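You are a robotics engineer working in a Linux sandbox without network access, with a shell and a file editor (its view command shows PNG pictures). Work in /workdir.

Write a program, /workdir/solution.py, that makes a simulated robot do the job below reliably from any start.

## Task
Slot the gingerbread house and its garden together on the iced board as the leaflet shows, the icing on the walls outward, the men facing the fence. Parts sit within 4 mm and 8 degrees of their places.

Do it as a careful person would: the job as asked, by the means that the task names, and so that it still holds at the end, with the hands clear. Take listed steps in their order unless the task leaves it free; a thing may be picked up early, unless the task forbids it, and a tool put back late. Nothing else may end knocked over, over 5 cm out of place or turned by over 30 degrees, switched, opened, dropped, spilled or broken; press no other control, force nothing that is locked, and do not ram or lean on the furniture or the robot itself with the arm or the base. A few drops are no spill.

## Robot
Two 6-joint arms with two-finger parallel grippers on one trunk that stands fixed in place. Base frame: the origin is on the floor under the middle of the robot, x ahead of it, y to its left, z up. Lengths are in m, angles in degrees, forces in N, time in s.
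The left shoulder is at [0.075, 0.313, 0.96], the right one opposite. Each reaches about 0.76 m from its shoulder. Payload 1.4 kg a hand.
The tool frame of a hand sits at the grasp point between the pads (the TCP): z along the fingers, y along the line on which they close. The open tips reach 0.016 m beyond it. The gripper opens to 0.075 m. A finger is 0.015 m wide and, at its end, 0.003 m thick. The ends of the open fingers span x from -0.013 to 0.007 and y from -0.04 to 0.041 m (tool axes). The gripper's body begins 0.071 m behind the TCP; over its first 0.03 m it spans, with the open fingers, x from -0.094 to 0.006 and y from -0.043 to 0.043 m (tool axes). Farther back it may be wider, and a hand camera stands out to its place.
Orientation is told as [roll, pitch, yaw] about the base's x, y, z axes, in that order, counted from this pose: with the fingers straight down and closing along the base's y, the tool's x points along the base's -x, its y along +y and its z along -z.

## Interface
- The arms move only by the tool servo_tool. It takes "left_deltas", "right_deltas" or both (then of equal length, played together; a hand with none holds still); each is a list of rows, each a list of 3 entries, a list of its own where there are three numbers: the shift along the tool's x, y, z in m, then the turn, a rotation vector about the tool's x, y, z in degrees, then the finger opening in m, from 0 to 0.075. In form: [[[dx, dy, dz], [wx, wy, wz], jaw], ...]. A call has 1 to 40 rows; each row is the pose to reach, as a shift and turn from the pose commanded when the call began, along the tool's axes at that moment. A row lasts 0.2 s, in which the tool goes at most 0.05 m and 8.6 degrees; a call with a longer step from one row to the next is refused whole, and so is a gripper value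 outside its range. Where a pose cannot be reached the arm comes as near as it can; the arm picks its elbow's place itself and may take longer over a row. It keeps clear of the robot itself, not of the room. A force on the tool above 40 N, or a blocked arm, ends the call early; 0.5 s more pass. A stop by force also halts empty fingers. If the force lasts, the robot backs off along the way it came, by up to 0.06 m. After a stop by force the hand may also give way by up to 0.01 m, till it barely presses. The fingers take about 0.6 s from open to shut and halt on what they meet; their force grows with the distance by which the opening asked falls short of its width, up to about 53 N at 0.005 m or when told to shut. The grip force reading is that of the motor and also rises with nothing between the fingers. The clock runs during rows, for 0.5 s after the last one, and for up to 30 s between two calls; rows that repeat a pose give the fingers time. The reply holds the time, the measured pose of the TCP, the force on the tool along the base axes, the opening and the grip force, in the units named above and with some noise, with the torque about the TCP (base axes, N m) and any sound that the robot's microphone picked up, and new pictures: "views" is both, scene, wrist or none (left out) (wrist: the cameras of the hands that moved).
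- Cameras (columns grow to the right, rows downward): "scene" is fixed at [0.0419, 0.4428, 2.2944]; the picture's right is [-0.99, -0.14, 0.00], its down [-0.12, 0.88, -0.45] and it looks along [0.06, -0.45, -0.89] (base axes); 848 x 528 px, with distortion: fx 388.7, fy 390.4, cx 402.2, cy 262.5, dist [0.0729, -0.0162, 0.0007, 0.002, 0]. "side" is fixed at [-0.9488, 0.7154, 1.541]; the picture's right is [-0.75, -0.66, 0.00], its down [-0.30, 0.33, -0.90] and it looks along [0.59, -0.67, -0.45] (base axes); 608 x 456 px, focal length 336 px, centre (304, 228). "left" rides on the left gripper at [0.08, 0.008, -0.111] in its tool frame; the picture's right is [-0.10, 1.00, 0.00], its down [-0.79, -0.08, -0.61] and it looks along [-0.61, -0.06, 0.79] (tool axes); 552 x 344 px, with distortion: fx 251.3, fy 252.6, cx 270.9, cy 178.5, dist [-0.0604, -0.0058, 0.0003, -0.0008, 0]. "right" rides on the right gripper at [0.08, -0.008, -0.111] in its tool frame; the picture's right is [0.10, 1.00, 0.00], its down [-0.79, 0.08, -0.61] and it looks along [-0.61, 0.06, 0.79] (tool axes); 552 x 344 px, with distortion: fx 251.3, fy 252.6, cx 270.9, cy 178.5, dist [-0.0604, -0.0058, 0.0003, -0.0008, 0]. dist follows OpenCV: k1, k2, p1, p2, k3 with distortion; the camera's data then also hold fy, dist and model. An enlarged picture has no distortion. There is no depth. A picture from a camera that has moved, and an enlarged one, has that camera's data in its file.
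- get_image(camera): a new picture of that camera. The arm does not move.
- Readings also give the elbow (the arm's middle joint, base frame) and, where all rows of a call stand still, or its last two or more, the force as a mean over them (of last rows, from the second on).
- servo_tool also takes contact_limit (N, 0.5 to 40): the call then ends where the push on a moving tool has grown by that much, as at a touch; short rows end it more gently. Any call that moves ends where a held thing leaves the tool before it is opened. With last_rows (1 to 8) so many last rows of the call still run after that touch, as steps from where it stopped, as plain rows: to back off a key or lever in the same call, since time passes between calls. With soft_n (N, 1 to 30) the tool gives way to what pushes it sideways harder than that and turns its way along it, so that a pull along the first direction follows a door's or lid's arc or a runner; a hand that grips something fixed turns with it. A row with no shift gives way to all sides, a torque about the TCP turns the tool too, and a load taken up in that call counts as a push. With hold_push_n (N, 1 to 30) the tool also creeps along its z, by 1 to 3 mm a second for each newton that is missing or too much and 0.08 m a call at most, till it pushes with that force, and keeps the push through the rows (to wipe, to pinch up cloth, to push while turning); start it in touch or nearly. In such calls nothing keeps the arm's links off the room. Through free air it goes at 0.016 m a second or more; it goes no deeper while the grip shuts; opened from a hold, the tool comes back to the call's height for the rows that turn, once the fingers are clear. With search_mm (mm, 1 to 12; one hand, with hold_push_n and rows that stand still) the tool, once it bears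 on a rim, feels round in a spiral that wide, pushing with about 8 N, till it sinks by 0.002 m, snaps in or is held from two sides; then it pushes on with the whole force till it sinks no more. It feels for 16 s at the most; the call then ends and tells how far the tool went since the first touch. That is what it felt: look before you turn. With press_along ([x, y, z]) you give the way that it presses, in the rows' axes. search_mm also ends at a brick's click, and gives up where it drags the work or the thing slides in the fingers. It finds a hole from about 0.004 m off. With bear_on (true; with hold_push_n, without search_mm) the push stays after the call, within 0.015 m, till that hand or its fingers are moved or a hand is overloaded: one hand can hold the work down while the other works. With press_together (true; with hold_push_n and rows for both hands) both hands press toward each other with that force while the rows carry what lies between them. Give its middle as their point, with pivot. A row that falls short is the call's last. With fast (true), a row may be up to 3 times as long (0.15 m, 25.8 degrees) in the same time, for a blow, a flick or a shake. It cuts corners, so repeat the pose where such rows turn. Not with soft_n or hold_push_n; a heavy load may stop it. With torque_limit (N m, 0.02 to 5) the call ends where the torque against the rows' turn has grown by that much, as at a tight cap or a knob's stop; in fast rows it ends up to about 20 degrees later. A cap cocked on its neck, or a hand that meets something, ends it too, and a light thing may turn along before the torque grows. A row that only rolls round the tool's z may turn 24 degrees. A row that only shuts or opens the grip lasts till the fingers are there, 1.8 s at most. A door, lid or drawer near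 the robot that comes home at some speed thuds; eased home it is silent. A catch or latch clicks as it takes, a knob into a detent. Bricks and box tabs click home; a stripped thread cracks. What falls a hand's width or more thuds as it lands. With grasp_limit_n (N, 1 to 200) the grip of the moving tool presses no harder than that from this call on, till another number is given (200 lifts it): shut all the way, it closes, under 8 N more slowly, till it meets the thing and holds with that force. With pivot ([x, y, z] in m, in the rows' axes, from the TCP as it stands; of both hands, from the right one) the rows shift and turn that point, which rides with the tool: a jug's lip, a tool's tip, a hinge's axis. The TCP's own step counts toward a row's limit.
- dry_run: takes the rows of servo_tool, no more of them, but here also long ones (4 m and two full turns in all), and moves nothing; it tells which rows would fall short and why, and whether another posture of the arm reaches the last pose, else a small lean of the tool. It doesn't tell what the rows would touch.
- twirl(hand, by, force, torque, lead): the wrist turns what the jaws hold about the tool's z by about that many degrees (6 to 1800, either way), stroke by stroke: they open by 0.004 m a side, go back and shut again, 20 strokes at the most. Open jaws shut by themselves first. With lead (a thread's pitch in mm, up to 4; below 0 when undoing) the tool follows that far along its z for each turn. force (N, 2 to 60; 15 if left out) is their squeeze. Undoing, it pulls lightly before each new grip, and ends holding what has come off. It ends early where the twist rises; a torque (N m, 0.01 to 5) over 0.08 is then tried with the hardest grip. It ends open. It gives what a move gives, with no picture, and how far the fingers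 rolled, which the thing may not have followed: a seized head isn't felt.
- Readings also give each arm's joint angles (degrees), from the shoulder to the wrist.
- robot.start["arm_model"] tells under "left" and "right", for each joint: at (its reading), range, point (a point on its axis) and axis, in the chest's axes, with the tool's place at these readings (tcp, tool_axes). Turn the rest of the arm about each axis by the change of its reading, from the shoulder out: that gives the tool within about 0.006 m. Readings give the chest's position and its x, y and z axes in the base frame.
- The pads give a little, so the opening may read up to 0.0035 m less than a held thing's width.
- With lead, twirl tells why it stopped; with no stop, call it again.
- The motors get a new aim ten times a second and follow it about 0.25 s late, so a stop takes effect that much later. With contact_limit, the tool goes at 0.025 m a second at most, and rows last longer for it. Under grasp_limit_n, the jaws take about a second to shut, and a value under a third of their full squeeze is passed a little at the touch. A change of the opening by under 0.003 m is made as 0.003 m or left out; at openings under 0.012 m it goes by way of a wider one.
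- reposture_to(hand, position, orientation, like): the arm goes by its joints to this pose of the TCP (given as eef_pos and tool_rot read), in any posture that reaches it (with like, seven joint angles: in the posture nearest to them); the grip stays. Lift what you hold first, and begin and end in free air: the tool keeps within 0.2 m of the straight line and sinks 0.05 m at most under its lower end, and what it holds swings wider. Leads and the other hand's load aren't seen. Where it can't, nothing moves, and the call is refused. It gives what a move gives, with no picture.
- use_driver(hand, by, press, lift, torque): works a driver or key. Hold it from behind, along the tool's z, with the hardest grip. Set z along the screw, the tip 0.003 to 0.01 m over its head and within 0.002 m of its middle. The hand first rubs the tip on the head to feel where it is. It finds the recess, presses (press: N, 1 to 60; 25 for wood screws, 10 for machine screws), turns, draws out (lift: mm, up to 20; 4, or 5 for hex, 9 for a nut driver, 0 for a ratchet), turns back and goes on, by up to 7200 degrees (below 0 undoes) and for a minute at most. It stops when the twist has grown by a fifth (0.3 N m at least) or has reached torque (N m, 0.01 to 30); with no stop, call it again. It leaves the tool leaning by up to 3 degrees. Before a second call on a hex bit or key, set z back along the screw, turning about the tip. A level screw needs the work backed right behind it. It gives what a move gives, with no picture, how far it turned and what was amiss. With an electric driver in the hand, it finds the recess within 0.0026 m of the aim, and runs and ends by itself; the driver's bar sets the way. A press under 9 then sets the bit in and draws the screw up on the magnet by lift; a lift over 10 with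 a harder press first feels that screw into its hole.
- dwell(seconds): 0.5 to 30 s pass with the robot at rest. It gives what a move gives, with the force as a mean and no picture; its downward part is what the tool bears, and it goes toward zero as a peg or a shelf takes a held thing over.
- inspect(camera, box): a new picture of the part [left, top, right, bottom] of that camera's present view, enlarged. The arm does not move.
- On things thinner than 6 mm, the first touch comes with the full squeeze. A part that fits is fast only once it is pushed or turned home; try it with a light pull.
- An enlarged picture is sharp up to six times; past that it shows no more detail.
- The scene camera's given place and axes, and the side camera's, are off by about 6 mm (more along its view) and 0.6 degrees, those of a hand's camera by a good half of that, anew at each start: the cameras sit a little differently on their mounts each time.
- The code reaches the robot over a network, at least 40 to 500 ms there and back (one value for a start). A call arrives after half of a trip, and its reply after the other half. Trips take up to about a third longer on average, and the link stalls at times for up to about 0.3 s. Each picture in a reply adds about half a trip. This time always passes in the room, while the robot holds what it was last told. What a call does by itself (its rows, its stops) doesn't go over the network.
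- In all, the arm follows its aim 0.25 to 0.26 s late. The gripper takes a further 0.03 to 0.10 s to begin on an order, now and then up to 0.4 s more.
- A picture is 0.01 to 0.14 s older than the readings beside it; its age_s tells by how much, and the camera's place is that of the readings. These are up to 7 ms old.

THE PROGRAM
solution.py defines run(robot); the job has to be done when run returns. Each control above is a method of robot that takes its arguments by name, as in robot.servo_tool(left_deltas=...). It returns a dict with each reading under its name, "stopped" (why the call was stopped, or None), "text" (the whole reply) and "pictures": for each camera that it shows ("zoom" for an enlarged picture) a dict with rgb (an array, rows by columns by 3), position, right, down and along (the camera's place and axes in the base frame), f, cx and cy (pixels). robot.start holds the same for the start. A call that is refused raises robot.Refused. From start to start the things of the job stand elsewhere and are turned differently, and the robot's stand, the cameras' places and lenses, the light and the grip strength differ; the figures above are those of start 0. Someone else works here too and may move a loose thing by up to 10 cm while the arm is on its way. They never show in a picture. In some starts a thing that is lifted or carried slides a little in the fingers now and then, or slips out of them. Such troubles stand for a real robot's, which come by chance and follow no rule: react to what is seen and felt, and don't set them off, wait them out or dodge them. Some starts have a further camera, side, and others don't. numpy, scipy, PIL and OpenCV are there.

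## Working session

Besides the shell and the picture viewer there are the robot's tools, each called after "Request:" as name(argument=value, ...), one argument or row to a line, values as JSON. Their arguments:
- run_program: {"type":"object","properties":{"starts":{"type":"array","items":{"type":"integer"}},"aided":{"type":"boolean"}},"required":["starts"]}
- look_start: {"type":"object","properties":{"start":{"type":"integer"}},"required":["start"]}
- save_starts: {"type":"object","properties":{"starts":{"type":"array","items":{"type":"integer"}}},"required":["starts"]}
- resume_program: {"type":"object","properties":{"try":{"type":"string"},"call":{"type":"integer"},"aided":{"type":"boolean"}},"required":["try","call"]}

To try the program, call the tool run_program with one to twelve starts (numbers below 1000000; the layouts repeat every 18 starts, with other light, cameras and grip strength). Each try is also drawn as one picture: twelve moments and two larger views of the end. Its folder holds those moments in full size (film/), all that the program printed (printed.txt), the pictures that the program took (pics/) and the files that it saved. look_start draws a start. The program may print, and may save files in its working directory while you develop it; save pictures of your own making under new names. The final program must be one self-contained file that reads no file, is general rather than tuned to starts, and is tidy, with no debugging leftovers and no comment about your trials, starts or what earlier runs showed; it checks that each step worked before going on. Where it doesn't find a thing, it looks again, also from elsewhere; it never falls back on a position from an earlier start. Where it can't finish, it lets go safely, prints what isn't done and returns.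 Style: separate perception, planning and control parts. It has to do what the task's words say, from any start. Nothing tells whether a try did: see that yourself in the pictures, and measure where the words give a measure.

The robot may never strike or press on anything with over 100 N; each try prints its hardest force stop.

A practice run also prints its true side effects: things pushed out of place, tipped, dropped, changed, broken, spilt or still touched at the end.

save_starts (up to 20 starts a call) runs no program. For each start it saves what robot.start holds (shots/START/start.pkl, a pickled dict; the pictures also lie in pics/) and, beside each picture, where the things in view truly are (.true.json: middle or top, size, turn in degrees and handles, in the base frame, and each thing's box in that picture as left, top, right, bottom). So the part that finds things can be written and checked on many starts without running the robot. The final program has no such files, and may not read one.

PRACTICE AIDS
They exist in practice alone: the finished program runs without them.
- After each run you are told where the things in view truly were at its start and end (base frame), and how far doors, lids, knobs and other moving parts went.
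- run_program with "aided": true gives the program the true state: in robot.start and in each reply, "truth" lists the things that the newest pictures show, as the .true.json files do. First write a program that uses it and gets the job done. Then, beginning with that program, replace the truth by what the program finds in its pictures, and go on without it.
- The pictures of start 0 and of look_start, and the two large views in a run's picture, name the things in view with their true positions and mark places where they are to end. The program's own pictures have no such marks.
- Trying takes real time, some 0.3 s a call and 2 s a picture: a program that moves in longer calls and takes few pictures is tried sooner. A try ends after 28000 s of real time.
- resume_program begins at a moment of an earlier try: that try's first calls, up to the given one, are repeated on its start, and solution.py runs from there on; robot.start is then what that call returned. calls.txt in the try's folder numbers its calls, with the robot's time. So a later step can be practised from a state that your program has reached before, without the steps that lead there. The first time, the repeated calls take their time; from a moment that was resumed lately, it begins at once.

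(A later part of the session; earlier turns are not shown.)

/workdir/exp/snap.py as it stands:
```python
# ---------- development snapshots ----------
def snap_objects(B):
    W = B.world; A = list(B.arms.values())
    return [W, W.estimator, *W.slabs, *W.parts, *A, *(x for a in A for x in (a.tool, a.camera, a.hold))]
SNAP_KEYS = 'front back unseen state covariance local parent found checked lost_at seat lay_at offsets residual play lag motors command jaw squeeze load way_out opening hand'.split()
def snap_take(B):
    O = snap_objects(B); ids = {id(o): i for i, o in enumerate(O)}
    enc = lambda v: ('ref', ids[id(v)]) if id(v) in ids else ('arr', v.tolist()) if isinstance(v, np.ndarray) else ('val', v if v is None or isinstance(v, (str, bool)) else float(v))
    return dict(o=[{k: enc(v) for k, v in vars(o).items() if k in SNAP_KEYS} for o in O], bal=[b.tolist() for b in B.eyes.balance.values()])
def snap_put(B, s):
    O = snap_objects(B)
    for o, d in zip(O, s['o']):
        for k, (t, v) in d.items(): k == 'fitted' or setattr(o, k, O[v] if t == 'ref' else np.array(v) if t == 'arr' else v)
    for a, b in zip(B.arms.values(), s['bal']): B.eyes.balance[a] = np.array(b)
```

```bash
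cd /workdir && wc -l src/*.py && cat exp.sh
```

```text
   229 src/a_geometry.py
   328 src/b_kit.py
   145 src/b_robot.py
   372 src/c_perception.py
   421 src/d_world.py
   448 src/e_planning.py
   372 src/f_control.py
   525 src/g_job.py
  2840 total
#!/bin/bash
# usage: exp.sh [file.py]  -> solution.py = src/[a-y] + tracing + file (may redefine main(B))
cat src/[a-y]_*.py exp/snap.py exp/trace.py $1 > solution.py
```

```bash
cd /workdir && cat src/d_world.py
```

```text
class Estimator:
    """Kalman filter over the arms' joint offsets, the table's height, and the places of the board and the racks."""

    ARM_NOISE = spread(1.3, 0.25)

    def __init__(self, arms, slabs):
        self.arms, self.slabs = arms, slabs
        self.rows = {arm: slice(1 + 6 * k, 7 + 6 * k) for k, arm in enumerate(arms)}
        self.rows.update({slab: slice(13 + 3 * k, 16 + 3 * k) for k, slab in enumerate(slabs)})
        self.state = np.r_[TABLE_HEIGHT, np.zeros(12 + 3 * len(slabs))]
        self.covariance = np.diag(np.r_[0.015, np.full(12, 3 * DEG), np.zeros(3 * len(slabs))] ** 2)

    @property
    def table(self):
        return self.state[0]

    def _slab_pose(self, state, slab):
        x, y, yaw = state[self.rows[slab]]
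        return pose(x, y, state[0] + slab.height, yaw)

    def _expect(self, state, arm, slab):
        """The tool's pose in the slab's frame, and its slopes by the state."""
        poses = [inverse(self._slab_pose(trial, slab)) @ tool_pose(arm.side, arm.links + trial[self.rows[arm]])
                 for trial in np.vstack([state, state + 1e-5 * np.eye(len(state))])]
        return poses[0], np.array([gap(poses[0], T) for T in poses[1:]]).T / 1e-5

    def doubt(self, arm, slab):
        """Six standard deviations of the tool's pose relative to the slab."""
        slopes = self._expect(self.state, arm, slab)[1]
        return np.sqrt(np.diag(slopes @ self.covariance @ slopes.T) + self.ARM_NOISE ** 2)

    def loosen(self, slab, shift, turn):
        """The slab is about where its body is now, but may have moved by so much more."""
        rows = self.rows[slab]
        self.state[rows] = *slab.local[:2, 3], yaw_of(slab.local)
        self.covariance[rows, rows] += np.diag([shift, shift, turn]) ** 2

    def update(self, arm, slab, covariance):
        """Take in the tool's pose relative to the slab, as a picture has just shown it."""
        seen = inverse(slab.world) @ arm.tool.world
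        noise = covariance + np.diag(self.ARM_NOISE ** 2)
        state = self.state
        for number in range(4):
            expected, slopes = self._expect(state, arm, slab)
            surprise = gap(expected, seen) + slopes @ (state - self.state)
            weight = np.linalg.inv(slopes @ self.covariance @ slopes.T + noise)
            if number == 0 and surprise @ weight @ surprise > 22:
                self.loosen(slab, 0.03, 0.2)
                state = self.state
                continue
            gain = self.covariance @ slopes.T @ weight
            state = self.state + gain @ surprise
        self.state, self.covariance = state, self.covariance - gain @ slopes @ self.covariance
        for each in self.slabs:
            each.local = self._slab_pose(state, each)
        for each in self.arms:
            each.offsets = state[self.rows[each]]
            each.reckon()
        arm.correct(slab.world @ seen)


class World:
    """What the robot knows of the things on the table."""

    def __init__(self, arms):
        self.arms = arms
        self.board = Slab("board", BOARD, 24, BOARD_HANDLES)
        self.racks = {hand: Slab(hand + " rack", RACKS[hand], 17, np.multiply(RACK_HANDLES, [side, 1, 1, 1]))
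                      for hand, side in SIDES.items()}
        self.slabs = [self.board, *self.racks.values()]
        self.cradle = Body("cradle", CRADLE, None, self.racks["right"])
        self.parts = kit_parts()
        for part in self.parts:
            if part.seat is not None:
                part.parent, part.local = self.racks[part.hand], part.home
        self.estimator = Estimator(list(arms.values()), self.slabs)
        self.front, self.back, self.unseen, self.disturbed = 0.3, 0.62, 0.15, False

    @property
    def table(self):
        return self.estimator.table

    def other(self, arm):
        return next(each for each in self.arms.values() if each is not arm)

    def holder(self, part):
        return next((arm for arm in self.arms.values() if arm.load is part), None)

    def note_extent(self):
        """All things are found: the table is free between the fronts and the backs of the slabs, and a bit beyond."""
        for slab in self.slabs:
            slab.lay_at = slab.world
        along = np.concatenate([apply(slab.world, slab.shape.sparse)[:, 0] for slab in self.slabs])
        self.front = min(apply(rack.world, rack.shape.sparse)[:, 0].min() for rack in self.racks.values())
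        self.back, self.unseen = along.max() + 0.07, 0

    def scene(self):
        return [body for body in self.slabs + self.parts if body.found] + [arm.tool for arm in self.arms.values()]

    def group(self, slab):
        """The slab and the parts that sit in it."""
        return [slab, *(part for part in self.parts if part.parent is slab and part.seat is not None)]

    def support(self, point):
        """The slab under a point, or None."""
        return next((slab for slab in self.slabs if slab.found and slab.covers(point)), None)

    def nearest_slab(self, point):
        return min((slab for slab in self.slabs if slab.found),
                   key=lambda slab: slab.shape.distance(apply(inverse(slab.world), [point]))[0])

    def floor(self, point):
        slab = self.support(point)
        return self.table + (slab.height if slab else 0)

    def over_floor(self, eye, point, height):
        """The place on the line from an eye through a point that is so high above what lies under it."""
        for slab in (*self.slabs, None):
            level = self.table + (slab.height if slab else 0) + height
            place = eye + (point - eye) * (level - eye[2]) / (point[2] - eye[2])
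            if slab is None or self.support(place) is slab:
                return place

    def front_of(self, hand):
        """The middle of the front of a hand's rack, where the loose parts belong."""
        return apply(self.racks[hand].world, np.array([45 * SIDES[hand], -170, 0]) * MM)

    def at_home(self, part):
        return any(near(T, part.world, 8, 10) for T in self.racks[part.hand].world @ part.home @ part.kind.turns)

    def lose(self, part):
        """All that is known of a part now is where it was last."""
        if self.holder(part) is not None:
            self.holder(part).load = None
        part.hang_on(None)
        part.found, part.checked, part.seat, part.lost_at = False, False, None, part.middle

    def goals(self, part):
        """All poses in which a part is rightly in its place on the board."""
        return self.board.world @ part.goal @ part.kind.turns

    def upon(self, part):
        """The parts on the board that have to come off before this one can."""
        return [other for other in self.parts if other.fitted and part in other.covers]

    def disturb(self, part):
        """A part is worked on at its place on the board: it and all that is joined to it have to be checked anew."""
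        joined = {part}
        for each in self.parts * 2:
            if (each.fitted or each is part) and joined & {each, *each.covers}:
                joined |= {each, *each.covers}
        for each in joined:
            each.checked = False
        self.disturbed = True

    def pending(self):
        """The parts that are not known to sit well, in their order. Under a roof that does, the house does too."""
        return [part for part in self.parts if not part.checked
                and (part.lies or not part.fitted or not any(other.lies for other in self.upon(part)))]

    def neighbour(self, part):
        """The nearest part that is within a hand's width of this one and that nothing lies on, or None."""
        points = apply(part.world, part.shape.sparse)
        gaps = {other: other.shape.distance(apply(inverse(other.world), points)).min()
                for other in self.others(part) if not self.upon(other)}
        return min((other for other in gaps if gaps[other] < 0.05), key=gaps.get, default=None)

    def others(self, part):
        """The parts, other than this one, whose places are known."""
        return [other for other in self.parts if other.found and other is not part]


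# Shares of an outline that lie on edges in a picture, and the least share of a biscuit's front that is iced.
SURE, CLEAR, LIKELY, DOUBTFUL = 0.8, 0.73, 0.58, 0.4
ICING_SHARE = 0.04


class Eyes:
    """Takes pictures with the hands' cameras and brings the world up to date with them."""

    def __init__(self, robot, world):
        self.robot, self.world = robot, world
        self.balance = {arm: np.ones(3) for arm in world.arms.values()}
        self.latest = {}

    def picture(self, arm):
        reply = self.robot.get_image(camera=arm.name)
        self.latest[arm] = self._develop(arm, reply["pictures"][arm.name])
        return self.latest[arm]

    def enlarged(self, arm, points):
        """An enlarged picture of the part of the view that holds the points."""
        whole = self.latest[arm]
        size, pixels = np.array([whole.width, whole.height]), whole.project(points)
        pixels = np.clip(pixels, 0, size)
        half = size * np.clip(((np.ptp(pixels, axis=0) + 30) / size).max(), 0.22, 0.6) / 2
        centre = np.clip((pixels.min(0) + pixels.max(0)) / 2, half, size - half)
        reply = self.robot.inspect(camera=arm.name, box=[int(v) for v in (*(centre - half), *(centre + half))])
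        return self._develop(arm, reply["pictures"]["zoom"])

    def _develop(self, arm, data):
        picture = Picture(data, arm.camera, self.balance[arm])
        picture.block(arm.tool, arm.opening)
        return picture

    def calibrate(self, arm):
        """Find how the camera sits on the hand from the open fingers in the first picture."""
        picture = self.latest[arm] = Picture(self.robot.start["pictures"][arm.name], arm.camera)
        fingers = [Body("finger", FINGERS[side], pose(y=side * arm.opening / 2), arm.tool) for side in (-1, 1)]
        free = {arm.camera: spread((2.2, 2.2, 5), 0.2)}
        picture.block(arm.tool, None)
        start = Search(picture, arm.tool, fingers, fingers).refine(free, (3, 1.5))
        Fit([picture], fingers, free, fingers, start, reaches=(5, 3, 2, 2)).adopt()
        picture.block(arm.tool, arm.opening)

    def balance_on_board(self, arm):
        """Take the board's icing in the latest picture for white."""
        picture, grid = self.latest[arm], box_points((-0.1, -0.07, 0), (0.1, 0.07, 0), 0.01)
        pixels = picture.project(apply(self.world.board.world, grid))
        white = np.median(picture.sample(picture.rgb, pixels[picture.shows(pixels)][None])[0], axis=0)
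        self.balance[arm] = self.balance[arm] * white.mean() / white

    def _fit_slab(self, arm, slab, doubt, sizes):
        """Fit the hand's pose to a slab and to what sits in it, after a rough search at these sizes."""
        picture, bodies = self.latest[arm], self.world.group(slab)
        scene, free = list({*self.world.scene(), *bodies}), {arm.tool: doubt}
        start = Search(picture, slab, bodies, scene, 240).refine(free, sizes) if sizes else ()
        start = Fit([picture], bodies, free, scene, start, reaches=(8, 5)).poses
        free |= {part: part.kind.play / (1 if part.fitted else 2) for part in bodies[1:]}
        fit = Fit([picture], bodies, free, scene, start, reaches=(4, 3, 2, 2))
        fit.score = (fit.quality() + fit.quality(slab)) / 2
        return fit

    def _accept(self, arm, slab, fit):
        fit.adopt(arm.tool)
        self.world.estimator.update(arm, slab, fit.covariance[:6, :6])
        for body in self.world.group(slab):
            body.found = True

    def track(self, arm, slab):
        """Find a slab in the latest picture: near where it was, or else where it may have been moved to.
        Returns whether it is there."""
        doubt, fits = self.world.estimator.doubt(arm, slab), []
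        for factor, sizes in ((2, ()), (2, (6, 3)), (4, (12, 6, 3))):
            fits.append(self._fit_slab(arm, slab, factor * doubt, sizes))
            if fits[-1].score > SURE:
                break
        fit = best_of(fits)
        if fit.score < SURE and self.find(arm, slab, 0.135, 36 * DEG, fit.score + 0.1):
            return True
        if fit.score > LIKELY:
            self._accept(arm, slab, fit)
        return fit.score > LIKELY

    def find(self, arm, slab, reach, turn, least=0.0):
        """Search the latest picture for a slab, so far from where it is thought to be and turned by so much."""
        before, bodies, fits = slab.local, self.world.group(slab), {}
        turns = np.arange(-turn, turn + 1e-6, 12 * DEG)
        for _, slab.local in Search(self.latest[arm], slab, bodies, bodies).scan(reach, turns, 15 * MM, 6):
            if len(fits) < 4 or best_of(fits).score < SURE:
                fits[self._fit_slab(arm, slab, spread(20, 4), (12, 6, 3))] = slab.local
        fit = best_of(fits)
        if fit is None or fit.score < max(least, CLEAR):
            slab.local = before
            return False
        slab.local = fits[fit]
        self.world.estimator.loosen(slab, 0.1, 0.5)
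        self._accept(arm, slab, fit)
        return True

    def locate(self, arm, slab):
        self.picture(arm)
        return self.track(arm, slab)

    def _fit_lying(self, pictures, part, about, sizes):
        """Fit a part that lies about near a pose: at rest on the floor there, or aslant. Returns (score, pose)."""
        picture, frame, middle = pictures[0], Body("frame"), apply(about, part.shape.middle)
        stand_in = Body(part.name, part.shape, None, frame)
        scene = [stand_in, *(body for body in self.world.scene() if body is not part)]
        rest = max(part.kind.resting, key=lambda T: T[2, :3] @ about[2, :3])
        height, yaw = apply(rest, part.shape.middle)[2], yaw_of(about @ inverse(rest))
        level = pose(*self.world.over_floor(picture.eye, middle, height) - height * UP, yaw)
        found = []
        for frame.local, start, free, bonus, search in (
                (level, level @ rest, spread((10, 10, 1), (0.3, 0.3, 10)), 0.07, True),
                (pose(*middle, yaw), about, spread(9, (8, 8, 10)), 0, True),
                (pose(*middle, yaw), about, spread(6, 6), 0, False)):
            stand_in.local = inverse(frame.local) @ start
            rough = Search(picture, frame, [stand_in], scene).refine({frame: free}, sizes) if search else ()
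            fit = Fit(pictures, [stand_in], {frame: free}, scene, rough)
            T = fit.poses[frame] @ stand_in.local
            points = apply(T, part.shape.sparse)
            shown = max((each.shows(each.project(points)) & ~each.hides(points, scene[1:])).mean() for each in pictures)
            found.append(((fit.score + bonus) * rising(shown, 0.1, 0.4), T))
            if found[0][0] > 0.97:
                break
        return highest(found)

    def find_loose(self, arm, part, centre, reach):
        """Search the latest picture for a part that lies about. Returns whether it is there."""
        picture, frame, found = self.latest[arm].without(self.world.others(part)), Body("frame"), []
        for stance in part.kind.stances:
            stand_in, rough = Body(part.name, part.shape, stance, frame), []
            for bearing in range(0, 360, 60):
                frame.local = pose(*centre[:2], self.world.floor(centre), bearing * DEG)
                search = Search(picture, frame, [stand_in], [stand_in])
                rough += search.scan(reach, np.arange(-25, 26, 10) * DEG, 7 * MM, 2)
            found += [self._fit_lying([picture], part, T @ stance, (6, 3)) for _, T in ranked(rough)[:5]]
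            if found and highest(found)[0] > SURE:
                break
        distinct = []
        for score, T in ranked(found):
            if score > DOUBTFUL and not any(near(T, each, 10, 15) for each in distinct):
                distinct.append(T)
        return self.refit_loose(arm, part, distinct[:3])

    def refit_loose(self, arm, part, poses, earlier=()):
        """Find a part that lies about near one of some poses, from the latest picture, an enlarged one and earlier
        ones. Returns whether it is there."""
        found = [(0,)]
        for T in poses:
            picture = self.enlarged(arm, apply(T, part.shape.sparse))
            found.append((*self._fit_lying([picture, self.latest[arm], *earlier], part, T, (9, 6, 3)), picture))
            if found[-1][0] > 0.96:
                break
        if highest(found)[0] < LIKELY:
            return False
        _, T, picture = highest(found)
        part.parent, part.local, part.found, part.seat = None, T, True, None
        part.hang_on(self.world.support(part.middle))
        if part.kind.one_sided and self._turned_round(picture, part):
            part.local = part.local @ pose(yaw=np.pi)
        return True

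    def _turned_round(self, picture, part):
        """Whether a picture shows icing on what is taken for the back of a part, or none on its front."""
        facing = unit(apply(inverse(part.world), picture.eye) - part.shape.middle)[1]
        points = box_points(*part.shape.box * [1, 0, 1], MM)
        points = points[part.shape.distance(points) < -0.003] + [0, np.sign(facing) * THICK * MM / 2, 0]
        points = apply(part.world, points)
        pixels = picture.project(points)
        shown = picture.shows(pixels) & ~picture.hides(points, self.world.others(part))
        if abs(facing) < 0.4 or shown.mean() < 0.75:
            return False
        iced = (picture.sample(picture.share(GINGER), pixels[None, shown]) < 0.5).mean() > ICING_SHARE
        return iced == (facing > 0)

    def refit_held(self, arm, part):
        """Look at a part that the other hand holds, and correct by that where this hand is."""
        picture, scene, free = self.picture(arm), self.world.scene(), {arm.tool: spread(4, 1)}
        start = Search(picture, part, [part], scene).refine(free, (5, 3))
        fit = best_of(Fit([picture], [part], free, scene, each) for each in ((), start))
        if fit.score > LIKELY:
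            arm.correct(fit.poses[arm.tool])

    def refit_seated(self, arm, part):
        """Refine the pose of a part in its seat from the latest picture. Returns whether it is there."""
        fit = Fit([self.latest[arm]], [part], {part: part.kind.play}, self.world.scene())
        if fit.score > DOUBTFUL:
            fit.adopt()
        return fit.score > DOUBTFUL

    def examine(self, arm, part):
        """Look closely at a part in its seat, where it may also lean, stand too high or hang askew on one peg.
        Returns how well it is seen."""
        kind, pictures = part.kind, [self.latest[arm], self.enlarged(arm, apply(part.world, part.shape.sparse))]
        scene, free = self.world.scene(), {part: np.hypot(kind.play, spread((1, 1, 2), 1.5) * (kind.play > 0))}
        fits = [Fit(pictures, [part], free, scene, expected={part: part.seat}, reaches=(5, 3, 2, 2))]
        fits[0].score += 0.03
        for T in [np.eye(4), *kind.leanings(), *kind.hangings()] if fits[0].score < 0.9 else ():
            fits.append(Fit(pictures, [part], free, scene, {part: part.seat @ T}, {part: part.seat @ T}, (5, 3, 2, 2)))
        if kind.pegged and best_of(fits).score < CLEAR:
            start = Search(pictures[1], part, [part], scene).refine({part: spread(6, 7)}, (9, 6, 3))
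            fits.append(Fit(pictures, [part], {part: spread(5, 5)}, scene, start))
            fits[-1].score -= 0.08
        fit = best_of(fits)
        if fit.score > DOUBTFUL:
            fit.adopt()
        return fit.score

    def confirm(self, arm, part):
        """Whether the latest picture leaves no doubt that a part sits well."""
        before = part.local
        if self.examine(arm, part) > CLEAR and part.sits():
            return True
        part.local = before
        return False

    def align(self, arm, watcher, part, slab):
        """Find a slab and how the held part sits in the fingers, from its own hand and from the other one.
        Returns whether the slab is there."""
        viewers = [each for each in (watcher, arm) if each is not None]
        located = {each: inverse(slab.world) @ each.tool.world for each in viewers if self.locate(each, slab)}
        if not located:
            return False
        for each, T in located.items():
            each.correct(slab.world @ T)
        pictures, scene = [self.latest[each] for each in viewers], self.world.scene()
        if watcher is not None:
            pictures.insert(0, self.enlarged(watcher, apply(part.world, part.shape.sparse)))
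        face_on = watcher is not None or part.shape is ROOF
        slip = arm.pinch.slip if face_on else spread((0.3, 0.7, 0.3), (0.8, 0.3, 0.8))
        fits = [Fit(pictures, [part], {arm.hold: slip}, scene)]
        fits[0].score += 0.05
        for factor, sizes in ((1, (5, 3)), (2.5, (9, 5, 3))) if face_on else ():
            if best_of(fits).score < SURE:
                start = Search(pictures[0], arm.hold, [part], scene).refine({arm.hold: factor * slip}, sizes)
                fits.append(Fit(pictures, [part], {arm.hold: slip}, scene, start))
        seen, group = best_of(fits), self.world.group(slab)
        trusted = seen.score > DOUBTFUL
        free = {each.tool: self.world.estimator.doubt(each, slab) for each in viewers}
        free |= {arm.hold: slip * trusted} | {each: each.kind.play for each in group[1:]}
        fit = Fit(pictures, [part, *group] if trusted else group, free, scene, seen.poses if trusted else (),
                  reaches=(3, 2))
        fit.adopt(arm.hold, *(each for each in part.rests_on if each in group and fit.quality(each) > LIKELY
                              and (each.lies or watcher is not None)))
        for each in viewers:
            each.correct(fit.poses[each.tool])
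        return True
```

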